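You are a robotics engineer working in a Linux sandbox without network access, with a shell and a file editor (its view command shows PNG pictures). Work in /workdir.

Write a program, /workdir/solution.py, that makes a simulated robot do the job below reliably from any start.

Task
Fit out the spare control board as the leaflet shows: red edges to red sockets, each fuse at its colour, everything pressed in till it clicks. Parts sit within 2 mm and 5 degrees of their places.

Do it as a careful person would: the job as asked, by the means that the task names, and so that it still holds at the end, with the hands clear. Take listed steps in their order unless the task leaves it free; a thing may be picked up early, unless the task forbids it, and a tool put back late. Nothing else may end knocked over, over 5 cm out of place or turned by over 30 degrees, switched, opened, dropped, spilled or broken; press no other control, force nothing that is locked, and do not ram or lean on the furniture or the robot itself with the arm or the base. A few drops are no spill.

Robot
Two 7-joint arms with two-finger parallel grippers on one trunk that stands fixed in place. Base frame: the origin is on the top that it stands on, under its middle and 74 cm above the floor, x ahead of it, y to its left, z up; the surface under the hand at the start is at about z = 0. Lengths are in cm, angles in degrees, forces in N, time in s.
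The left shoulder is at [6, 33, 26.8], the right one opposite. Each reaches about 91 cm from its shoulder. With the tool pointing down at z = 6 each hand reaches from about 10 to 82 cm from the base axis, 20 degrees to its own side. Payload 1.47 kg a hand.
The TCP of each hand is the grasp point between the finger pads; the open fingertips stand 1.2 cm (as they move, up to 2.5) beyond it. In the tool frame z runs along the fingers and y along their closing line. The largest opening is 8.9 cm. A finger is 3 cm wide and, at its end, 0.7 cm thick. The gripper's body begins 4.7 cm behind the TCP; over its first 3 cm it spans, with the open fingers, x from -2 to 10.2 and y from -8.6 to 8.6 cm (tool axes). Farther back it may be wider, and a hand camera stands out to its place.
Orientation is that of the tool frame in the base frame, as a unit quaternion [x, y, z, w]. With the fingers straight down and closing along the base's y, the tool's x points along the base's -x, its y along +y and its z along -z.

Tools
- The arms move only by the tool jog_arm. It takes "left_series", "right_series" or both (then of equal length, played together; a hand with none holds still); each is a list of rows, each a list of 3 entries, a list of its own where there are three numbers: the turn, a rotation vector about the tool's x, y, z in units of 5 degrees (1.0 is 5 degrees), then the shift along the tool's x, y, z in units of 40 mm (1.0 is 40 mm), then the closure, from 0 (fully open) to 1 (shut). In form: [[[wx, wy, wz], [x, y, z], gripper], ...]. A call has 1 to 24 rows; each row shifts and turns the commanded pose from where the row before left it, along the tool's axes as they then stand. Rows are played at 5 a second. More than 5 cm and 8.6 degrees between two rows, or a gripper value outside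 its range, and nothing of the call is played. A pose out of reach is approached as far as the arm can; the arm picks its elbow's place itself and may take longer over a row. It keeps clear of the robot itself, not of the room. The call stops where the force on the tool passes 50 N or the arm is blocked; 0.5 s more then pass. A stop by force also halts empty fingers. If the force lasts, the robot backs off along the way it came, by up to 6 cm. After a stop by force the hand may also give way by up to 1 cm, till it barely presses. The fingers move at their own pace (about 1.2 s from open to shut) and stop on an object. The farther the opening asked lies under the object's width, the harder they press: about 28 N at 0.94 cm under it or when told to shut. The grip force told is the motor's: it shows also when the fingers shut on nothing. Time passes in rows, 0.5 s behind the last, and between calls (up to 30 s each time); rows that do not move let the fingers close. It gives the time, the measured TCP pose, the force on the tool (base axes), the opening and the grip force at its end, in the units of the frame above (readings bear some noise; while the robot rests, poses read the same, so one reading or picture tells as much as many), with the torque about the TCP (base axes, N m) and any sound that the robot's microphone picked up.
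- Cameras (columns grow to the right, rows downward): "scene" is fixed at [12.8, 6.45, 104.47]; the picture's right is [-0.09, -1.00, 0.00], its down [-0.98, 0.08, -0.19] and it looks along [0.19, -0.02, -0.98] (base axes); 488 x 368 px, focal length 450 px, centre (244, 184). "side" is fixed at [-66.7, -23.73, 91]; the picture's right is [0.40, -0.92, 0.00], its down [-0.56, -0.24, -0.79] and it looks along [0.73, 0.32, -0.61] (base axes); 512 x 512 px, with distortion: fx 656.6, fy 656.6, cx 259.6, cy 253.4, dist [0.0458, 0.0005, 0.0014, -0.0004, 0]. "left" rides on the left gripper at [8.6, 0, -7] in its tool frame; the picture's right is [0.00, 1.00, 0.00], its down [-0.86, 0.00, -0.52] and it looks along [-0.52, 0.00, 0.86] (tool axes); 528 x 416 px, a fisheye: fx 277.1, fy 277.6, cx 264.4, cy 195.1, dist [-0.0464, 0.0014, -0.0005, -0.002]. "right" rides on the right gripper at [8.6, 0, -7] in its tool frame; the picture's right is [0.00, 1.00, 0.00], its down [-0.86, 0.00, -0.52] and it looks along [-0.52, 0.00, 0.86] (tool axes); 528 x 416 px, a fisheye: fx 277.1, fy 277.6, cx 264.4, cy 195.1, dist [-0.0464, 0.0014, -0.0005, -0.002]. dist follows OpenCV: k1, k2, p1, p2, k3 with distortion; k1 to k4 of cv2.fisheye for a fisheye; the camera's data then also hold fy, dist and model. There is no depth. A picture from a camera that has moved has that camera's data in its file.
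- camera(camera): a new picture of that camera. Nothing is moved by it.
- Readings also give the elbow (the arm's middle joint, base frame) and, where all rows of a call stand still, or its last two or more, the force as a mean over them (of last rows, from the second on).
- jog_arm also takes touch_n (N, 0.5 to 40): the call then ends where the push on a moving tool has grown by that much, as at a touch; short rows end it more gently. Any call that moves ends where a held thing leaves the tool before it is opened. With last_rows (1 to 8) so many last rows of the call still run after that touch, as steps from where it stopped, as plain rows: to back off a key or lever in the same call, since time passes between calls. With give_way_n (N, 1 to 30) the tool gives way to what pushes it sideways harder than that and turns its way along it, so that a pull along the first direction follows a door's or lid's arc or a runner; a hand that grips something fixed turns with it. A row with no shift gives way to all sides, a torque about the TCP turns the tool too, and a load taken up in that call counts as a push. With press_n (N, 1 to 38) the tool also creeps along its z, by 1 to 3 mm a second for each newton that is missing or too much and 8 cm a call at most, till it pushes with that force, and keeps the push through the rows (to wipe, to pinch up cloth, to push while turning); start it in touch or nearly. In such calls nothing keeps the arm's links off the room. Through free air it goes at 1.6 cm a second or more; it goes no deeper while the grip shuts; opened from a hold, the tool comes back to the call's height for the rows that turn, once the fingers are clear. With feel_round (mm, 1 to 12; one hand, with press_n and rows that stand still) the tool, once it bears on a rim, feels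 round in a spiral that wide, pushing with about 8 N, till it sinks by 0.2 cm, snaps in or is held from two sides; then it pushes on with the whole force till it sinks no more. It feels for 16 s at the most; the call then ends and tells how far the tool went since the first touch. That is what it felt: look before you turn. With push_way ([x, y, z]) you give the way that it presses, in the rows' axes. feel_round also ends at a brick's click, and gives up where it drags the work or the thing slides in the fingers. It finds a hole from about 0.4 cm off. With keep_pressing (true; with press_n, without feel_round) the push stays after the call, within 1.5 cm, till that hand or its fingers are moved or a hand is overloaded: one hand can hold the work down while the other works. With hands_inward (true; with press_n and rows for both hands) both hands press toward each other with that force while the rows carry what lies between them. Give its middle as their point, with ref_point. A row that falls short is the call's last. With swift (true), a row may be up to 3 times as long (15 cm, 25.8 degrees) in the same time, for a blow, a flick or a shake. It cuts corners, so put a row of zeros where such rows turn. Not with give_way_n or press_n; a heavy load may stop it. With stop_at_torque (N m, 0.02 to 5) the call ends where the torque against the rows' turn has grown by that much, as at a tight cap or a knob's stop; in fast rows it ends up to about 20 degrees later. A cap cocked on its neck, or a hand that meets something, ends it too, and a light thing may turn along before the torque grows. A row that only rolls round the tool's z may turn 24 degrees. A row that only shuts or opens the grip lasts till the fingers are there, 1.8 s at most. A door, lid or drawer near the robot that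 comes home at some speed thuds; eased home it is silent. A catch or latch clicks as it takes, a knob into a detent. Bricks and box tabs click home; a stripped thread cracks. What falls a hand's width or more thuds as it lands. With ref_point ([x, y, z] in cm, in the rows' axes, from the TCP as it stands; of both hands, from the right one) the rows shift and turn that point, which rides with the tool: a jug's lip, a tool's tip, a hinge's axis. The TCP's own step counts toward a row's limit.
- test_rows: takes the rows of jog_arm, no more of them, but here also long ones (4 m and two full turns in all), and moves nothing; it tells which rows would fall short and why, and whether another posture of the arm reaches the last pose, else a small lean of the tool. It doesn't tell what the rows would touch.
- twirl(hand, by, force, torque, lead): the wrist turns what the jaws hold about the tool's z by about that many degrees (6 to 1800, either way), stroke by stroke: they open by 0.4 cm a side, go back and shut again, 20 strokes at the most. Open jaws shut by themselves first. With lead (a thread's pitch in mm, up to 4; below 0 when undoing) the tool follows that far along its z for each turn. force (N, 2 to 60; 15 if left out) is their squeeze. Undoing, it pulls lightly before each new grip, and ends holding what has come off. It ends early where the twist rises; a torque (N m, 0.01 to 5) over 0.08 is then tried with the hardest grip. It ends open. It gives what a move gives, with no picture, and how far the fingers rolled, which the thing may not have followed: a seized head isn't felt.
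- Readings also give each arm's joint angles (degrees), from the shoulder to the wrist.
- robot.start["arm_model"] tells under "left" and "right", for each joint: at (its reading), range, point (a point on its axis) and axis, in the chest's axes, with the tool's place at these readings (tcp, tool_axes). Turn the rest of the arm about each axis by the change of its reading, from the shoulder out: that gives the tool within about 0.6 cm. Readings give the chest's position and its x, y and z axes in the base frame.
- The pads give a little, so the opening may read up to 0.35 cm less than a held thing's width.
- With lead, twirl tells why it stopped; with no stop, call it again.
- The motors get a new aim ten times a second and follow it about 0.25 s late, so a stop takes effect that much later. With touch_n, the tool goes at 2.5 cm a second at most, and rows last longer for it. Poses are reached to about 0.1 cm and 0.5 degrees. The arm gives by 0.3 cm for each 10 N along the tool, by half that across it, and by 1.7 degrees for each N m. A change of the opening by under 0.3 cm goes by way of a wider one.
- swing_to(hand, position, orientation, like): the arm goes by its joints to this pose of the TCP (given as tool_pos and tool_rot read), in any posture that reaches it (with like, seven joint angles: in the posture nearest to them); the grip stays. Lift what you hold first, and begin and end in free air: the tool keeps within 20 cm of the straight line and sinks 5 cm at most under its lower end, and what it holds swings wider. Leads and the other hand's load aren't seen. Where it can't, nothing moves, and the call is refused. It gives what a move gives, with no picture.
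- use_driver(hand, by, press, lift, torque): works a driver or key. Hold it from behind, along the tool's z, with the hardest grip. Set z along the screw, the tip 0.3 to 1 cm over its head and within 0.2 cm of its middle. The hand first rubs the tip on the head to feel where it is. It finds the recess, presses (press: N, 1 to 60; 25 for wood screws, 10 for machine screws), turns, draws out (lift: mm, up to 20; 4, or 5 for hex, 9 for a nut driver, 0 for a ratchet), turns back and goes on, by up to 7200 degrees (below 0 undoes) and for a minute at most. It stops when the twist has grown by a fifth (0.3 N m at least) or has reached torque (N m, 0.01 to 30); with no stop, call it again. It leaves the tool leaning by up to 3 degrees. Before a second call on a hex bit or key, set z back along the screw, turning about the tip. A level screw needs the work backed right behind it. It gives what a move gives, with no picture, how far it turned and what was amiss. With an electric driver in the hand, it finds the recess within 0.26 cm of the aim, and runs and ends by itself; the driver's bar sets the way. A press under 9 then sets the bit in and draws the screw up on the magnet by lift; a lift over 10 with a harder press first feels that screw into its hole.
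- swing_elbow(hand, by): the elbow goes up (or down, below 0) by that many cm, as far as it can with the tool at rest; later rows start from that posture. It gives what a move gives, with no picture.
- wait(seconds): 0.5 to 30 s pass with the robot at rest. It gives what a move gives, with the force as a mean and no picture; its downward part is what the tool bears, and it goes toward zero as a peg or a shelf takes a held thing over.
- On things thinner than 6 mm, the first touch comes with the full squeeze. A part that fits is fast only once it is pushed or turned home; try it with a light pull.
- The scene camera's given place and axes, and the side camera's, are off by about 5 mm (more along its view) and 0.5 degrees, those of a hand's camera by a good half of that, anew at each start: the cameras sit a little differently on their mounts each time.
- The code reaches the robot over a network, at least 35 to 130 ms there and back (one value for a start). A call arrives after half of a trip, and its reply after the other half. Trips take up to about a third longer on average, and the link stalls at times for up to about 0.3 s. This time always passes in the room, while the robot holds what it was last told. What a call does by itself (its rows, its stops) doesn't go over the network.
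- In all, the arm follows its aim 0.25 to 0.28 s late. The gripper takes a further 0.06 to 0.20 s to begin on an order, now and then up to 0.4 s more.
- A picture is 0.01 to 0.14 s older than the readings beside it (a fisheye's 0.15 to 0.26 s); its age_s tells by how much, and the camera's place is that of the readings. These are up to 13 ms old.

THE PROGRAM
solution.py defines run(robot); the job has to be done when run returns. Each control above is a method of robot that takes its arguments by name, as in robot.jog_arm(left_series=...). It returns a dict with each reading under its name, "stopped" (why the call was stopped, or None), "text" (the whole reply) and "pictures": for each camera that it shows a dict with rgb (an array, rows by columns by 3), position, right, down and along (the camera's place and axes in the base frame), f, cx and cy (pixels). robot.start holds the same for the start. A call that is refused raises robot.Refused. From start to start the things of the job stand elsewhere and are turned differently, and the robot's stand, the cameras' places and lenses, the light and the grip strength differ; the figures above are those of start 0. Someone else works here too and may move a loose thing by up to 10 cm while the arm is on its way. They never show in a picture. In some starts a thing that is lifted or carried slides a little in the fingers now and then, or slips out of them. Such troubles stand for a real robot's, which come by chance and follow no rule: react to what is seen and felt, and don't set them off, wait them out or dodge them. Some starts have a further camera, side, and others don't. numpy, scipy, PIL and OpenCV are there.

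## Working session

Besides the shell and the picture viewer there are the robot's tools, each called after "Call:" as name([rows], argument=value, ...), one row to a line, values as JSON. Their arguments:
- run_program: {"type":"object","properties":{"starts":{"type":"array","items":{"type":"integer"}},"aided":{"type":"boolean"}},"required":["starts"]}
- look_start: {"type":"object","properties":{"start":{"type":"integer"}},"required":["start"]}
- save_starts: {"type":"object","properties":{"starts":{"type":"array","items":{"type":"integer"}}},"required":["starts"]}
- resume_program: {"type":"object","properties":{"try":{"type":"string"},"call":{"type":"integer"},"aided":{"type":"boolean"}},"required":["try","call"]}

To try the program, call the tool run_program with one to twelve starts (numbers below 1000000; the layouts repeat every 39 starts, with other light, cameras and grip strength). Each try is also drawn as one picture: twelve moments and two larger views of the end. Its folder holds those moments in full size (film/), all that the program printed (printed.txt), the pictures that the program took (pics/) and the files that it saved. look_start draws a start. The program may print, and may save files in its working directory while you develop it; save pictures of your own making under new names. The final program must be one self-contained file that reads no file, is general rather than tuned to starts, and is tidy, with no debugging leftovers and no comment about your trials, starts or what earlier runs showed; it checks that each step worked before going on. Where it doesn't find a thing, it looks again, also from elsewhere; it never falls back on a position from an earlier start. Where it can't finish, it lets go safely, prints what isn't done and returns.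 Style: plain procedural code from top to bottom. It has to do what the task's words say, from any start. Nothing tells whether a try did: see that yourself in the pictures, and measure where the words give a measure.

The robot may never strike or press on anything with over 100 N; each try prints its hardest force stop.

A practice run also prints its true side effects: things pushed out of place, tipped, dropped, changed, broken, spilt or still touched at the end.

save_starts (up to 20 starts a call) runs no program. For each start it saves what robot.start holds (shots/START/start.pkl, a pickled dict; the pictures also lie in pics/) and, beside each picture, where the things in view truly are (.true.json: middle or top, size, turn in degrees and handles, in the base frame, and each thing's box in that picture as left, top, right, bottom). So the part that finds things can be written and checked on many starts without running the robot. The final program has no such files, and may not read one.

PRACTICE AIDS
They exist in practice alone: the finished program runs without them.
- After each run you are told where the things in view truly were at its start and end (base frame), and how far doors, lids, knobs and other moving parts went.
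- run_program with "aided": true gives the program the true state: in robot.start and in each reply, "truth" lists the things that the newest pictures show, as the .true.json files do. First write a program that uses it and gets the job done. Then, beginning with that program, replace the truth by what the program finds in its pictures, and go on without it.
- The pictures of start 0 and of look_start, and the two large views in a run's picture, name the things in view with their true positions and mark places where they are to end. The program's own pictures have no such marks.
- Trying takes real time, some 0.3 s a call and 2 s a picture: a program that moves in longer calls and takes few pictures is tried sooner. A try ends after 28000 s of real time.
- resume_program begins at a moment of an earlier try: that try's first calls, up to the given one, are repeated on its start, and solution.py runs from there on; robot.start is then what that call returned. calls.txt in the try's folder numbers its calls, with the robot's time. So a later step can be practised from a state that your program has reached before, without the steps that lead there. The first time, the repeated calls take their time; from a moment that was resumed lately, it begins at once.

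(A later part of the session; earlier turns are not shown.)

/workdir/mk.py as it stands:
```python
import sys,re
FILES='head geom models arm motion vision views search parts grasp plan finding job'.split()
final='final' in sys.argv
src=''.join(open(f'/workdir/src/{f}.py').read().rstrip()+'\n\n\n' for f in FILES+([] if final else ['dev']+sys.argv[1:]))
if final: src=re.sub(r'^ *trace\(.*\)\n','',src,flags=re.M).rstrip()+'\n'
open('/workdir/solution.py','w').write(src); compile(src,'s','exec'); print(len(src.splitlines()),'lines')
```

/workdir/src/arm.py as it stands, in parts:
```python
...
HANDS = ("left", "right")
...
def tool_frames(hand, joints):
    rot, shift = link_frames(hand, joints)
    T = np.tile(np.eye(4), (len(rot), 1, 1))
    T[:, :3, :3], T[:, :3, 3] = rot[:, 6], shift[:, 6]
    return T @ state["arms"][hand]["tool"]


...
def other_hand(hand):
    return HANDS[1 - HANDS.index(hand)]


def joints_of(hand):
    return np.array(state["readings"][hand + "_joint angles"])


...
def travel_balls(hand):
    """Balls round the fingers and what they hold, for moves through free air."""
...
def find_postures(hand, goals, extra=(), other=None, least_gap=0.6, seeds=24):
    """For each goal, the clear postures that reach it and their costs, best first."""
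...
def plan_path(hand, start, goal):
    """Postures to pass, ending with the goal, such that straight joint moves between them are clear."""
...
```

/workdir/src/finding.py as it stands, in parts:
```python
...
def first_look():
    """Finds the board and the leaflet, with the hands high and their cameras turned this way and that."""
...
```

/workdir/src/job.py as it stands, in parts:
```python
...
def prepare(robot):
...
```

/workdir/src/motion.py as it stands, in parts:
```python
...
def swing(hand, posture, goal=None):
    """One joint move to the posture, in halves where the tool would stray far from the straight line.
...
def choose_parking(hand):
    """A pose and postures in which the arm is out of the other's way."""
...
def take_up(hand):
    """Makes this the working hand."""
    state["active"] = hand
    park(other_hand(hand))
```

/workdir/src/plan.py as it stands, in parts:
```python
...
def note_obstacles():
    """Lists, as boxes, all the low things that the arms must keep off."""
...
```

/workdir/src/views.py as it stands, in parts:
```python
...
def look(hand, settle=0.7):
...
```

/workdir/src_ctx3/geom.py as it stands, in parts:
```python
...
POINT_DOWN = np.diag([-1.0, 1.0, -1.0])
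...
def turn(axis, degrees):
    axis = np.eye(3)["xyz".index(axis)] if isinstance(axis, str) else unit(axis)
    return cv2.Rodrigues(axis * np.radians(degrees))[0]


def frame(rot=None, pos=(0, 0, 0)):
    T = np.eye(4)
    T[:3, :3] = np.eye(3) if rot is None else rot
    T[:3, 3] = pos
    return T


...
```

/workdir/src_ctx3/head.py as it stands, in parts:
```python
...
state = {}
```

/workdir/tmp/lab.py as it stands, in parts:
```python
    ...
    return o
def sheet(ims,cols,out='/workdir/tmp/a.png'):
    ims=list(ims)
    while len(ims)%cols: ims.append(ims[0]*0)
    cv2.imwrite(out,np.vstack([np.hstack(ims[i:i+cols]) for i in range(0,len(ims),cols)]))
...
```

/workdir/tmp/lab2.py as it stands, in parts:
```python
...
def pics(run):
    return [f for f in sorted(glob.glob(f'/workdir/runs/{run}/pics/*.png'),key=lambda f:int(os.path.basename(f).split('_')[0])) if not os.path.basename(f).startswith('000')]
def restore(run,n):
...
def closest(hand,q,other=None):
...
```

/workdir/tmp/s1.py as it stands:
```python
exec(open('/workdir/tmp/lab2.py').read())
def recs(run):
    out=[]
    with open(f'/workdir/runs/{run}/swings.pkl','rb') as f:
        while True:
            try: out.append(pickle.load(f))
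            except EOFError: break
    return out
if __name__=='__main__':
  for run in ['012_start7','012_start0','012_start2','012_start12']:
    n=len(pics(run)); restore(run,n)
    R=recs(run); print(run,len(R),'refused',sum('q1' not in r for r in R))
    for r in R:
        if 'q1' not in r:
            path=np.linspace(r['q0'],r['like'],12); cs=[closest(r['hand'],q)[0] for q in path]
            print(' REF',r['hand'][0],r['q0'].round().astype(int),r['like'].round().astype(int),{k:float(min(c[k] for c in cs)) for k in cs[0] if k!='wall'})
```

```bash
cd /workdir && cat > tmp/s2.py <<'E'
__name__='x'
exec(open('/workdir/tmp/s1.py').read())
import matplotlib; matplotlib.use('Agg'); import matplotlib.pyplot as plt
fig,ax=plt.subplots(1,3,figsize=(16,5)); A=[]
for run in ['012_start7','012_start0','012_start2','012_start12']:
    n=len(pics(run)); restore(run,n)
    for r in recs(run):
        d=r['q1']-r['q0']; A.append([np.abs(d).max(),r['t1']-r['t0']-r['cpu'],np.abs(r['q1']-r['like']).max(),np.abs(r['like']-r['q0']).max(),np.linalg.norm(np.diff(tool_frames(r['hand'],np.linspace(r['q0'],r['q1'],20))[:,:3,3],axis=0),axis=1).sum()])
        if A[-1][2]>12: print(run,r['hand'][0],r['q0'].round().astype(int),r['like'].round().astype(int),(r['q1']-r['like']).round().astype(int),'%.1f'%A[-1][1])
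A=np.array(A); ax[0].scatter(A[:,0],A[:,1],c=A[:,4],s=8); ax[1].scatter(A[:,3],A[:,2],s=8); ax[2].scatter(A[:,4],A[:,1],s=8,c=A[:,0]); plt.savefig('tmp/a.png',dpi=70)
print(r['text'])
E
python tmp/s2.py; grep -h REFUSED runs/011_start*/log.txt | cut -c1-330 | head -30
```

```text
REFUSED [  2.94 -15.82  75.26  53.43 -40.37  90.82 -20.67] it found no way there; nothing moved
REFUSED [ 77.3   45.51  -2.73 125.3  -61.6  103.76 170.81] it found no way there; nothing moved
REFUSED [ 91.78  37.52 -16.83 130.73 -58.65  99.26 163.43] it found no way there; nothing moved
REFUSED [ -78.02  -18.48 -118.25  157.75  -69.51  134.17 -152.19] it found no way there; nothing moved
REFUSED [  57.06   44.88   14.02  149.14 -120.49  116.08 -173.78] it found no way there; nothing moved
REFUSED [  99.61   33.98  -22.08  153.67 -109.3    91.22 -170.6 ] it found no way there; nothing moved
REFUSED [ 67.72 -97.05  18.24 127.04   2.56  27.66 -39.91] it found no way there; nothing moved
REFUSED [ -56.75  -20.47   -1.56  152.1    19.12   57.18 -123.61] it found no way there; nothing moved
REFUSED [ 43.34 -37.42 -31.41 147.8   68.42 -18.44  47.93] it found no way there; nothing moved
REFUSED [ 37.84 -36.47 -25.18 148.02  73.33 -19.3   44.24] it found no way there; nothing moved
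REFUSED [ 37.61 -36.45 -24.92 148.03  73.53 -19.32  44.09] it found no way there; nothing moved
REFUSED [ 49.15 -20.01 -26.37 147.56  64.59  -9.19  61.14] it found no way there; nothing moved
REFUSED [ 48.65 -22.84 -21.93 147.58  43.45  13.61  79.84] it found no way there; nothing moved
REFUSED [ 39.09 -20.14 -12.77 149.84  45.66   7.54  78.76] it found no way there; nothing moved
REFUSED [ 25.17 -25.06 -20.43 154.89  43.25   8.82  81.9 ] it found no way there; nothing moved
REFUSED [  4.86  20.77 -23.44 135.84 -90.5   41.87  86.47] it found no way there; nothing movedTraceback (most recent call last):
  File "/workdir/tmp/s2.py", line 3, in <module>
    import matplotlib; matplotlib.use('Agg'); import matplotlib.pyplot as plt
    ^^^^^^^^^^^^^^^^^
ModuleNotFoundError: No module named 'matplotlib'
```

```bash
cd /workdir && cat >> tmp/lab.py <<'E'
def scatter(xs,ys,size=420,label=''):
    im=np.full((size,size,3),255,np.uint8); xs=np.array(xs,float); ys=np.array(ys,float)
    f=lambda v:(v-v.min())/(np.ptp(v)+1e-9)*(size-40)+20
    for x,y in zip(f(xs),f(ys)): cv2.circle(im,(int(x),int(size-y)),2,(200,0,0),-1)
    cv2.putText(im,'%s x %.1f..%.1f y %.1f..%.1f'%(label,xs.min(),xs.max(),ys.min(),ys.max()),(4,12),0,.42,(0,0,0)); return im
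E
cat > tmp/s2.py <<'E'
__name__='x'
exec(open('/workdir/tmp/s1.py').read())
A=[]
for run in ['012_start7','012_start0','012_start2','012_start12']:
    n=len(pics(run)); restore(run,n)
    for r in recs(run):
        d=r['q1']-r['q0']; A.append([np.abs(d).max(),r['t1']-r['t0']-r['cpu'],np.abs(r['q1']-r['like']).max(),np.abs(r['like']-r['q0']).max(),np.linalg.norm(np.diff(tool_frames(r['hand'],np.linspace(r['q0'],r['q1'],20))[:,:3,3],axis=0),axis=1).sum()])
        if A[-1][2]>12: print(run,r['hand'][0],r['q0'].round().astype(int),r['like'].round().astype(int),(r['q1']-r['like']).round().astype(int),'%.1f'%A[-1][1])
A=np.array(A); sheet([scatter(A[:,0],A[:,1],label='dq,t'),scatter(A[:,3],A[:,2],label='dq,err'),scatter(A[:,4],A[:,1],label='len,t')],3)
print(r['text']); print(state['arms']['left']['range'])
E
python tmp/s2.py
```

```text
012_start7 l [ -6 -22  42 146  19  52 141] [  86   -2  -39  141   -2   40 -161] [-14   0  14   0   1   0   0] 6.7
012_start7 r [ 75   9   0 128   0  44 107] [ 65   4 -25 128   2  48  41] [-13   0  14   0  -1   0   1] 2.9
012_start7 r [  74    6  -19  126   66   37 -100] [ 64  -1   6 125   1  55  95] [ 18   0 -18   0   0   0   0] 4.7
012_start0 l [ 50 -23   1 146   0  56  54] [ -46    2   31  128    3   59 -160] [ 17   0 -17   0   1   0   0] 5.0
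012_start2 l [   6    0   11  123    0   57 -131] [ 38  -2  18 129   1  53  62] [-14   0  14   0   0   0   0] 4.6
012_start2 l [  65   16    6  115   -2   49 -133] [ 50  -2  21 136   1  46  86] [ 12   0 -12   0  -1   0   1] 5.1
012_start2 r [-78 -48 -24 130  -8 113  98] [-47 -80 -10 139  10 106  42] [-34   6   4  -2  11   9 -28] 2.4
clock: 331.8
left_tool_pos: [-17.94, 53.08, 33.98]
left_tool_rot: [0.766, -0.643, 0.001, -0.001]
left_wrist_force: [-0.8, -0.4, 0.0]
left_torque: [0.01, 0.04, 0.01]
left_finger_gap: 0.0
left_grip_forc
[[-175.  175.]
 [-116.  118.]
 [-175.  175.]
 [  -3.  181.]
 [-175.  175.]
 [ -95.  178.]
 [-175.  175.]]
```

View /workdir/tmp/a.png

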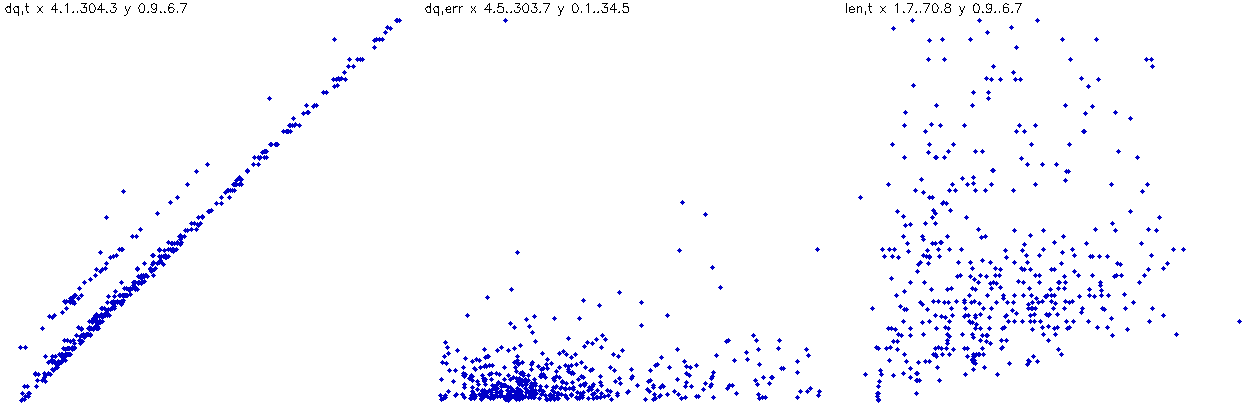

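```bash
cd /workdir && cat > src/x2.py <<'E'
def _run(robot):
    prepare(robot); views=first_look(); note_obstacles()
    state["parking"] = {hand: choose_parking(hand) for hand in HANDS}
    state['low boxes'].append((state['board']@frame(None,[0,0,2]),np.array([55,36,2])))
    R=state['random']=np.random.default_rng(int(abs(robot.start['left_tool_pos'][0])*100))
    for hand in HANDS:
        take_up(hand); n=0
        while n<170:
            rot=turn('z',R.uniform(0,360))@POINT_DOWN@turn('y',R.choice([0,R.uniform(-45,62),R.uniform(30,62)]))
            T=frame(rot,[R.uniform(-5,38),R.uniform(-30,50)*(1 if hand=='left' else -1),R.uniform(8,18)])
            q,c=find_postures(hand,T,travel_balls(hand),joints_of(other_hand(hand)),0.3,16)[0]
            if not len(q): continue
            goal=q[R.integers(len(q))]
            if np.abs(goal-joints_of(hand)).max()>130 and R.uniform()<0.9: continue
            ok=True
            for p in plan_path(hand,joints_of(hand),goal) or []:
                a=joints_of(hand); k=int(np.ceil((np.abs(p-a)*[1,1,1,1,.7,.7,.4]).max()/18))
                for w in np.linspace(a,p,k+1)[1:]:
                    n+=1; ok=swing(hand,w)=='there' and np.abs(joints_of(hand)-w).max()<25
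                    if not ok: break
                if not ok: break
        look(hand)
E
python mk.py x2
```

```text
2156 lines
```

Call:
run_program(starts=[7,0,2,36])

```text
start 7: the program ran to its end; ended at 469 s after 358 calls; force stops 0; side effects: none; picture: runs/013_start7/film.png
truly, at the start (base frame, cm): axis driver middle [19.4, 17.2, 1.1], turned -78.0 degrees; axis driver middle [29.9, 33.9, 1.7], turned -40.0 degrees; axis driver middle [26.9, 54.5, 1.1], turned 126.0 degrees; axis driver middle [23.3, 42.6, 1.7], turned -45.0 degrees; extruder driver middle [18.8, 42.8, 1.1], turned -53.0 degrees; blade fuse middle [45.7, -7.3, 0.3], turned 49.0 degrees; blade fuse middle [27.1, -12.1, 0.3], turned 26.0 degrees; blade fuse middle [36.7, 7.9, 0.5], turned 129.0 degrees; host module middle [13.8, -4.5, 1.0], turned 45.0 degrees; radio module middle [25.4, 3.1, 1.3], turned -78.0 degrees; terminal block middle [14.9, 3.3, 1.1], turned 15.0 degrees; fan bridge middle [40.0, 37.9, 2.0], turned 108.0 degrees; module holder middle [30.5, 0.2, 0.7], turned -88.0 degrees; leaflet middle [56.8, 23.8, 13.3], turned -90.0 degrees; driver holder middle [28.4, 42.3, 0.7], turned -88.0 degrees
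truly, at the end (base frame, cm): axis driver middle [19.4, 17.2, 1.1], turned -78.0 degrees; axis driver middle [29.9, 33.9, 1.7], turned -40.0 degrees; axis driver middle [26.9, 54.5, 1.1], turned 126.0 degrees; axis driver middle [23.3, 42.6, 1.7], turned -45.0 degrees; extruder driver middle [18.8, 42.8, 1.1], turned -53.0 degrees; blade fuse middle [45.7, -7.3, 0.3], turned 49.0 degrees; blade fuse middle [27.1, -12.1, 0.3], turned 26.0 degrees; blade fuse middle [36.7, 7.9, 0.5], turned 129.0 degrees; host module middle [13.8, -4.5, 1.0], turned 45.0 degrees; radio module middle [25.4, 3.1, 1.3], turned -78.0 degrees; terminal block middle [14.9, 3.3, 1.1], turned 15.0 degrees; fan bridge middle [40.0, 37.9, 2.0], turned 108.0 degrees; module holder middle [30.5, 0.2, 0.7], turned -88.0 degrees; driver holder middle [28.4, 42.3, 0.7], turned -88.0 degrees

start 0: the program ran to its end; ended at 474 s after 359 calls; force stops 0; side effects: none; picture: runs/013_start0/film.png
truly, at the start (base frame, cm): axis driver middle [43.5, 8.3, 1.1], turned -58.0 degrees; axis driver middle [45.8, 23.6, 1.7], turned 96.0 degrees; axis driver middle [39.4, 32.9, 1.1], turned -125.0 degrees; axis driver middle [22.0, 18.4, 1.1], turned 117.0 degrees; extruder driver middle [56.2, 22.2, 1.1], turned -82.0 degrees; blade fuse middle [23.9, -17.9, 0.3], turned -15.0 degrees; blade fuse middle [20.1, -19.7, 0.3], turned -130.0 degrees; blade fuse middle [21.9, -5.1, 0.7], turned 121.0 degrees; host module middle [37.6, -0.4, 1.0], turned 65.0 degrees; radio module middle [19.8, 25.8, 0.7], turned 1.0 degrees; terminal block middle [29.8, -5.8, 1.1], turned -139.0 degrees; fan bridge middle [30.7, 37.0, 2.0], turned -116.0 degrees; driver holder middle [51.3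, 30.1, 0.7], turned -135.0 degrees; leaflet middle [56.1, -5.2, 13.3], turned -135.0 degrees; module holder middle [20.0, 0.9, 0.7], turned -142.0 degrees
truly, at the end (base frame, cm): axis driver middle [43.5, 8.3, 1.1], turned -58.0 degrees; axis driver middle [45.8, 23.6, 1.7], turned 96.0 degrees; axis driver middle [39.4, 32.9, 1.1], turned -125.0 degrees; axis driver middle [22.0, 18.4, 1.1], turned 117.0 degrees; extruder driver middle [56.2, 22.2, 1.1], turned -82.0 degrees; blade fuse middle [23.9, -17.9, 0.3], turned -15.0 degrees; blade fuse middle [20.1, -19.7, 0.3], turned -130.0 degrees; blade fuse middle [21.9, -5.1, 0.7], turned 121.0 degrees; host module middle [37.6, -0.4, 1.0], turned 65.0 degrees; radio module middle [19.8, 25.8, 0.7], turned 1.0 degrees; terminal block middle [29.8, -5.8, 1.1], turned -139.0 degrees; fan bridge middle [30.7, 37.0, 2.0], turned -116.0 degrees; module holder middle [20.0, 0.9, 0.7], turned -142.0 degrees; leaflet middle [56.1, -5.2, 13.3], turned -135.0 degrees

start 2: the program ran to its end; ended at 485 s after 366 calls; force stops 0; side effects: none; picture: runs/013_start2/film.png
truly, at the start (base frame, cm): axis driver middle [54.4, 18.3, 1.1], turned 34.0 degrees; axis driver middle [35.3, 32.7, 1.1], turned -123.0 degrees; axis driver middle [57.3, 34.2, 0.7], turned 15.0 degrees; axis driver middle [40.0, 5.5, 1.1], turned 170.0 degrees; extruder driver middle [29.6, 27.4, 1.1], turned -131.0 degrees; blade fuse middle [23.8, -7.6, 0.3], turned -105.0 degrees; blade fuse middle [17.3, -13.9, 0.3], turned -43.0 degrees; blade fuse middle [22.8, -11.7, 0.3], turned 75.0 degrees; host module middle [30.2, -5.2, 1.0], turned 83.0 degrees; radio module middle [10.4, 7.3, 0.7], turned -155.0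 degrees; terminal block middle [27.0, -16.9, 1.1], turned -149.0 degrees; fan bridge middle [17.3, 17.3, 2.0], turned 157.0 degrees; leaflet middle [53.3, -3.6, 13.3], turned -135.0 degrees; driver holder middle [47.7, 26.5, 0.7], turned -135.0 degrees; module holder middle [17.3, -3.9, 0.7], turned -135.0 degrees
truly, at the end (base frame, cm): axis driver middle [54.4, 18.3, 1.1], turned 34.0 degrees; axis driver middle [35.3, 32.7, 1.1], turned -123.0 degrees; axis driver middle [57.3, 34.2, 0.7], turned 15.0 degrees; axis driver middle [40.0, 5.5, 1.1], turned 170.0 degrees; extruder driver middle [29.6, 27.4, 1.1], turned -131.0 degrees; blade fuse middle [23.8, -7.6, 0.3], turned -105.0 degrees; blade fuse middle [17.3, -13.9, 0.3], turned -43.0 degrees; blade fuse middle [22.8, -11.7, 0.3], turned 75.0 degrees; host module middle [30.2, -5.2, 1.0], turned 83.0 degrees; radio module middle [10.4, 7.3, 0.7], turned -155.0 degrees; terminal block middle [27.0, -16.9, 1.1], turned -149.0 degrees; fan bridge middle [17.3, 17.3, 2.0], turned 157.0 degrees; module holder middle [17.3, -3.9, 0.7], turned -135.0 degrees; leaflet middle [53.3, -3.6, 13.3], turned -135.0 degrees; driver holder middle [47.7, 26.5, 0.7], turned -135.0 degrees

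start 36: the program ran to its end; ended at 493 s after 363 calls; force stops 0; side effects: none; picture: runs/013_start36/film.png
truly, at the start (base frame, cm): axis driver middle [49.2, 24.7, 1.1], turned 132.0 degrees; axis driver middle [43.0, 47.4, 0.7], turned -133.0 degrees; axis driver middle [58.3, 28.5, 1.1], turned 166.0 degrees; axis driver middle [34.8, -6.5, 1.1], turned -23.0 degrees; extruder driver middle [56.0, 16.2, 1.1], turned 103.0 degrees; blade fuse middle [16.7, 4.6, 0.9], turned -72.0 degrees; blade fuse middle [22.6, -8.3, 0.3], turned -130.0 degrees; blade fuse middle [34.5, 2.7, 0.3], turned 29.0 degrees; host module middle [16.4, 15.2, 1.0], turned 113.0 degrees; radio module middle [29.8, 22.7, 1.0], turned 46.0 degrees; terminal block middle [8.1, 3.1, 1.1], turned 122.0 degrees; fan bridge middle [43.0, 7.0, 2.0], turned -143.0 degrees; leaflet middle [56.1, -5.2, 13.3], turned -135.0 degrees; module holder middle [20.2, 1.9, 0.7], turned -134.0 degrees
truly, at the end (base frame, cm): axis driver middle [49.2, 24.7, 1.1], turned 132.0 degrees; axis driver middle [43.0, 47.4, 0.7], turned -133.0 degrees; axis driver middle [58.3, 28.5, 1.1], turned 166.0 degrees; axis driver middle [34.8, -6.5, 1.1], turned -23.0 degrees; extruder driver middle [56.0, 16.2, 1.1], turned 103.0 degrees; blade fuse middle [16.7, 4.6, 0.9], turned -72.0 degrees; blade fuse middle [22.6, -8.3, 0.3], turned -130.0 degrees; blade fuse middle [34.5, 2.7, 0.3], turned 29.0 degrees; host module middle [16.4, 15.2, 1.0], turned 113.0 degrees; radio module middle [29.8, 22.7, 1.0], turned 46.0 degrees; terminal block middle [8.1, 3.1, 1.1], turned 122.0 degrees; fan bridge middle [43.0, 7.0, 2.0], turned -143.0 degrees; driver holder middle [39.8,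 37.8, 0.7], turned -114.0 degrees; module holder middle [20.2, 1.9, 0.7], turned -134.0 degrees; leaflet middle [56.1, -5.2, 13.3], turned -135.0 degrees
```

```bash
cd /workdir && cat > tmp/s3.py <<'E'
__name__='x'
exec(open('/workdir/tmp/s1.py').read())
rows=[]
for run in ['013_start7','013_start0','013_start2','013_start36']:
    n=len(pics(run)); restore(run,n)
    R=recs(run); print(run,len(R),'refused',sum('q1' not in r for r in R))
    for r in R:
        c=closest(r['hand'],r['like'])[0]; c.pop('wall')
        dev=-1 if 'q1' not in r else np.abs(r['q1']-r['like']).max()
        rows.append(list(c.values())+[dev])
        if dev<0 or dev>9: print(' ',r['hand'][0],r['q0'].round().astype(int),r['like'].round().astype(int),'REF' if dev<0 else (r['q1']-r['like']).round().astype(int),np.array(list(c.values())))
A=np.array(rows); print(list(c)); ok=(A[:,-1]>=0)&(A[:,-1]<9)
for k in range(6): print(list(c)[k],np.sort(A[ok,k])[:25])
E
python tmp/s3.py
```

```text
013_start7 352 refused 0
  l [ 79 -14  -3 136 -15  81 145] [ 71  -2  11 134  -8  80 168] [ 9  0 -9  0  0  0  0] [ 3.4 15.2 17.5 17.3 24.9  5.6]
  l [ 72 -10 -42 116  -8  69  34] [ 89  -3 -53 121   4  64  17] [-12   1  12   0   1   0   0] [23.8 38.8 25.4 20.3 25.2  5.6]
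  r [ 13  -5   2 112  10  79  90] [ 31  -3  -1 116   8  72  88] [-11   0  11   0   1   0  -1] [17.7 44.  26.7 21.3 25.3  5.6]
  r [ 20  -4  10 116   8  72  87] [ 49  -2  -3 120   6  65  85] [-22   0  21   0   1   0  -1] [18.9 32.3 25.5 20.3 25.2  5.6]
  r [ 27  -2  18 120   7  66  85] [ 67  -1  -6 125   4  58  83] [-32   0  32   0   0   0  -1] [19.1 21.6 24.2 19.4 25.1  5.6]
  r [-160   73 -129  157  100   59  -18] [-165   93 -123  161  106   69  -32] [ 10 -16  -2  -1  -5 -17  -4] [ 4.7 19.8  5.2  6.2 21.1  5.6]
  r [-155   77 -125  160  101   52  -36] [-168  109 -118  166  111   75  -47] [ 15 -29  -2  -2  -8 -29  -9] [ 3.6 20.9  3.7  5.  20.3  5.6]
  r [-147   79 -132  161   85   22  -46] [-146   84 -142  159   71    5  -36] [ 46 -32 -14  -9  19 -50 -37] [12.3 36.7  6.2  7.2 21.6  5.6]
  r [ -50  -28   13  149 -160  -22  146] [ -30  -24    0  155 -170  -13  167] [ -2  -1  -1   1   7   0 -10] [17.9 45.3  7.6  9.5 17.2  5.6]
  r [ -47  -29    8  141 -157  -34  152] [ -48  -33   10  124 -165  -53  163] [-10  -1   4   1   7  -2  -8] [16.4 45.1 18.4 18.  18.1  5.6]
  r [ 42  -4  -5 148 -37  68 150] [ 59  -3 -11 143 -25  62 155] [-12   0  12   0   1   0  -1] [19.8 33.3 18.9 15.3 24.5  5.6]
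  r [ -7 -14  30 140  33  65  -6] [ 10  -2  22 130  34  70 -50] [-9  0  9  0  0  0  0] [17.3 34.4 21.4 16.5 25.   5.6]
  r [  32   -4    6  142   45   74 -145] [  40    0  -12  141   51   73 -142] [-13   0  13   0   0   0   0] [18.2 34.  16.  13.8 24.8  5.6]
  r [ 87 -61 -18 130 -51  84 -89] [109 -72 -32 130 -62  92 -85] [-21  11   2   2  14 -17 -10] [26.6 47.7 24.3 19.7 25.   5.6]
  r [  94  -14  -32  121   25  127 -149] [ 101    0  -42  118   38  117 -144] [-10   0  10   0   0   0   0] [ 8.8 19.9 19.3 19.6 22.7  5.6]
013_start0 353 refused 1
  l [-36   9  20 122 -15  84 165] [-20   2   8 129 -25  84 162] [-13   0  14   0   0   0   1] [19.2 46.3 22.  19.3 25.1  5.6]
  l [  40    9   30  129   97   34 -151] [  51   -3   13  133   83   45 -156] [-14   0  14   0   1   0   0] [15.4 13.5 17.4 15.  24.9  5.6]
  l [  34   -3   16  144   50   50 -141] [  40   -3    1  151   73   49 -145] [-10   0  10   0   0   0   0] [13.3 28.9 10.4  9.7 23.1  5.6]
  l [  30   -3   11  151   74   49 -145] [  44   -2  -12  157   97   48 -149] [-19   0  19   0   0   1   0] [15.6 35.7  7.4  7.4 21.9  5.6]
  l [ 23 -67 -11  79   1 -14  13] [ 17 -66   5  76  -5 -10  30] [ -1   0   2   0  10   0 -10] [17.3 46.1 36.5 28.7 25.7  5.6]
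  l [ 15  -4  -6 143 -11  62 118] [ 32  -2 -11 139  -8  58  97] [-11   0  11   0   1   0   0] [17.7 47.1 19.8 15.9 24.8  5.6]
  l [ 22  -2   0 140  -7  58  97] [ 49   1 -13 136  -4  54  76] [-20   0  21   0  -1   0   1] [18.9 41.7 20.9 16.7 24.9  5.6]
  l [ 66  12  10 126 -36  72 124] [ 75  -3  -1 136 -20  61  97] [-12   0  12   0   0   0   0] [11.2 18.1 21.3 17.2 24.9  5.6]
  l [  81  -12 -128  146   10   94 -165] [  80    1 -152  149   20   90 -169] [-16   0  16   0   0   0   0] [22.7 52.8  7.  12.1 21.7  5.6]
  r [ 32 -15  -1  88  -5 110 158] [ 50   1 -17  86   2 109 156] [-17   0  17   0   0   0   0] [19.  43.4 32.5 27.3 22.9  5.6]
  r [ 21 -37 102  34  98  86  28] [ 27 -21  84  28 114  74   3] [  0   3  13   0 -12  -3  -1] [17.5 46.7 39.5 30.3 25.7  5.6]
  r [ 27 -19  97  28 102  71   2] [ 33  -6  66  22 130  61 -22] [ 13   4  13  -1 -25  -5  -2] [16.4 47.2 39.5 30.3 25.6  5.6]
  r [ 74  12 -15 117  -6  36   8] [ 61  -1 -13 124 -24  24  23] [ 9  0 -9  0  0  0  0] [20.2 30.1 25.2 20.3 25.1  5.6]
  r [ 29 -29  -3 139 -61   0  56] [ 13 -43   2 147 -78 -12  71] [  2  -1   0   2  10   2 -10] [17.3 45.2 18.3 15.3 23.6  5.6]
  r [ 20   6  32 128 -61  50 130] [  4  -3  45 134 -82  25 113] [ 15   1 -14   0   0   1   0] [17.5 28.3 23.2 15.2 24.9  5.6]
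  r [  84  -29  -11  162 -156  -39   74] [  93  -32    0  166 -158  -48   79] REF [ 6.1 36.8  0.9  1.8 13.   5.6]
  r [  30   -6   25  128 -127   10   94] [  18    2   44  132 -113   23  109] [ 15   0 -16   0  -1   0   1] [13.8 17.2 23.8 15.5 24.9  5.6]
  r [ 30 -12  -1 115   5  96  90] [ 43   4  -8 103   4 102 107] [-11   0  12   0   0   0   0] [18.4 41.2 26.9 24.2 25.5  5.6]
013_start2 356 refused 1
  r [  20  -41   13  111  -36  127 -110] [-49 -87  -6 123  -3 110 -60] [146  26  20 -13 -10  48 143] [ 5.8 37.1 14.5 17.  21.3  5.6]
  l [ 77  -9 -35 127   7  59  15] [ 85  -2 -39 127   7  54  58] [-10   0  10   0   0   0   0] [23.4 32.8 23.5 18.8 25.1  5.6]
  l [ 74   5 -16 129   4  41 135] [ 63  -2  -1 133  -1  37 128] [ 12   0 -12   0  -1   0   1] [17.  20.7 21.8 17.5 25.   5.6]
  l [  44   11   24  108   23   83 -131] [  30   -3   31  117   29   80 -119] [ 11   0 -11   0   0   0   0] [14.6 14.8 25.7 19.1 25.3  5.6]
  l [  30   -3   42  138   46   45 -108] [  42   -1   26  139   64   45 -118] [-13   0  13   0   0   0   0] [ 7.8 12.3 15.9 12.8 24.8  5.6]
  l [  56   -7  -40  137   -1  -58 -104] [  71   -1  -48  132  -25  -57 -102] [-14   0  14   0  -1   0   1] [21.4 45.1 22.7 18.3 19.8  5.6]
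  l [ 112   19  -58  117 -139  -49  -74] [ 120    5  -69  125 -129  -47  -66] [-9 -1 10 -1 -2  1  1] [10.4 19.6 23.5 20.8 18.9  5.6]
  l [ 90   4 -45 138  31  36  12] [ 81   0 -34 138  25  41  24] [ 11   0 -10   0   0   0   0] [22.3 29.3 19.1 15.2 24.8  5.6]
  l [-52  82 112 162 -68 100 120] [-60  97 115 170 -67 101 108] REF [11.  35.   7.3  0.9 19.5  5.6]
  r [-66 -64 -27 112  -1  73  94] [-48 -72 -33 108  -1  70  82] [-46  28  -2  -4  47  17 -34] [ 8.6 41.4 29.4 23.4 25.4  5.6]
  r [ 60 -11   0 150   3  56 167] [ 68   2 -13 133   0  74 168] [-11   0  11   0   0   0   0] [11.5 28.6 18.8 17.4 25.   5.6]
  r [ 86 -10 -29 128  13 106  56] [ 97   3 -40 126  28  94  76] [-13   0  13   0   0   0   0] [11.3 22.5 19.7 18.4 25.1  5.6]
  r [ 51 -10  18 147  10  42  92] [ 56  -2   6 133   5  48 114] [-11   0  11   0   1   0  -1] [13.9 21.2 21.5 17.2 25.   5.6]
  r [ 76  -6   6 138 -44  50 141] [ 61  -2  22 137 -61  49 137] [ 14   0 -14   0   0   0   0] [ 5.1 14.2 21.9 17.  24.9  5.6]
  r [ 39   3  42 137 -80  46 120] [ 54   0  24 138 -64  47 111] [-16   0  16   0   0   0   0] [ 7.2 15.7 21.7 16.4 24.9  5.6]
  r [  25    5   20  100   33   74 -142] [   8    0   37   97   31   74 -143] [ 17   0 -17   0   0   0   0] [17.4 30.6 31.1 23.3 25.5  5.6]
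013_start36 357 refused 0
  l [ 56   2  20 136 -76  55  64] [  61   -4    4  146 -100   54   38] [-11   0  11   0   0  -1   0] [11.5 24.1 19.1 15.6 24.   5.6]
  l [ 16  -8   2 132 -12  63 -65] [ 12   2  18 125  -4  63 -83] [ 10   0 -10   0   0   0   0] [17.3 42.  24.3 19.4 25.1  5.6]
  l [  23    6    7  119   16   59 -154] [   0   -1   15  128   24   58 -147] [ 15   0 -15   0   0   0   0] [17.6 45.7 22.5 18.  25.1  5.6]
  l [ 48  -8  20 143   3  44  71] [ 62  -2   7 137   1  53  92] [-15   0  15   0   1   0   0] [10.3 20.8 20.2 16.2 24.9  5.6]
  l [ 66   5 -10 128   4  67 113] [ 49   0   0 132  10  60  91] [ 12   0 -12   0   0   0   0] [19.  29.7 21.8 17.4 25.   5.6]
  l [ 34   6  33 131 -60  29 102] [ 18  -2  38 136 -61  23 100] [ 11   0 -11   0  -1   0   0] [17.3 24.5 22.4 15.4 24.9  5.6]
  l [  14   19   52  127 -114    4  100] [  24   31   50  119 -139   -5  103] [ -2   1   1   2   8   1 -10] [10.2  3.7 27.3 18.  23.4  5.6]
  l [  22   32   52  121 -130   -4   94] [  31   45   54  112 -164  -12  105] [  0  -1  -2   2  12   0 -13] [ 6.4  4.1 28.6 19.  22.2  5.6]
  l [ -9   6  44 148 -49  81 160] [  3   0  32 146 -37  75 118] [-13   0  13   0   0   0   0] [17.5 41.2 14.3 12.8 24.   5.6]
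  l [ 25 -12  14 126  -8  71 -29] [ 14  -2  30 126 -15  66 -47] [ 14   0 -13   0  -1   0   1] [17.3 35.7 24.4 18.2 25.1  5.6]
  l [ 77  10 -13 114 -27  72 144] [ 87  -3 -24 132 -42  76 146] [-11   0  11   0   0  -1   0] [20.3 23.8 23.2 18.8 25.   5.6]
  l [ -1  -5  54 132   8 -27  44] [-18  -1  70 126  20 -45  27] [ 13   0 -13   0   0   0   0] [18.9 34.2 23.2 13.2 21.2  5.6]
  l [ 13   4  40 136  -9  44 -38] [ 27  -1  31 141  -8  42 -41] [-12   0  12   0   0   0   0] [12.9 23.6 19.2 13.7 24.8  5.6]
  l [ -13   -6   24  136   32   90 -133] [ -31   -3   31  131   38   99 -147] [ 13   0 -13   0   0   0   0] [20.3 47.  17.5 12.6 25.   5.6]
  l [ -18   -3   18  131   38   98 -146] [ -30    3   31  134   37   90 -149] [ 13   0 -13   0   0   0   0] [20.2 46.9 17.6 13.6 25.   5.6]
  r [ 20   9  59 133 -41  32   0] [ 25  -2  45 132 -41  27   4] [-10  -1  10   0   1  -1  -1] [15.2 11.8 23.3 15.5 25.   5.6]
  r [ 34  17  35 108 142 -65   2] [ 41   2  24 122 142 -61   8] [-9  0  9  0  0  0  0] [14.3 24.  19.3 17.7 17.9  5.6]
  r [ 80 -10 -23 146 -10  43 -16] [ 95   2 -28 134   4  29  -7] [-12   0  12   0  -1   0   0] [16.3 14.9 21.1 16.9 24.9  5.6]
  r [ 32 -42  17 131  18  48 118] [ 21 -59  23 121  30  50 110] [ 41  10 -15   1 -48  -4  34] [14.8 40.  24.2 18.9 25.2  5.6]
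  r [112  -2 -57 140 -17  85 167] [102   1 -40 137 -16  77 164] [ 12   0 -12   0   0   0   0] [11.6 24.  17.8 16.8 24.9  5.6]
['trunk', 'ocol', 'col', 'l1', 'l2', 'l34']
trunk [0.9 1.  1.  1.2 1.2 1.3 1.3 1.5 1.7 1.9 1.9 2.  2.  2.1 2.4 2.5 2.7 2.7 2.7 2.8 2.8 2.8 2.9 3.  3.1]
ocol [1.1 1.4 1.6 4.  4.5 5.1 5.1 5.2 5.3 5.8 6.1 6.1 6.1 6.4 6.4 6.8 7.1 7.1 7.3 7.4 7.6 7.6 7.7 7.7 7.7]
col [0.9 1.1 1.5 1.6 1.6 1.7 1.8 2.  2.3 2.6 3.1 3.3 3.3 3.4 3.5 3.5 3.7 3.8 3.8 3.9 3.9 4.1 4.2 4.3 4.3]
l1 [0.6 1.  1.4 1.5 1.8 2.2 2.2 2.3 2.4 2.6 2.6 2.6 2.7 2.9 3.  3.  3.1 3.1 3.1 3.1 3.4 3.5 3.5 3.5 3.6]
l2 [13.5 13.9 14.2 14.2 14.2 14.7 14.8 14.9 14.9 15.  15.  15.  15.1 15.2 15.2 15.3 15.4 15.5 15.5 15.5 15.5 15.8 15.8 15.9 15.9]
l34 [5.  5.1 5.2 5.5 5.5 5.5 5.5 5.5 5.5 5.5 5.5 5.5 5.5 5.5 5.6 5.6 5.6 5.6 5.6 5.6 5.6 5.6 5.6 5.6 5.6]
```

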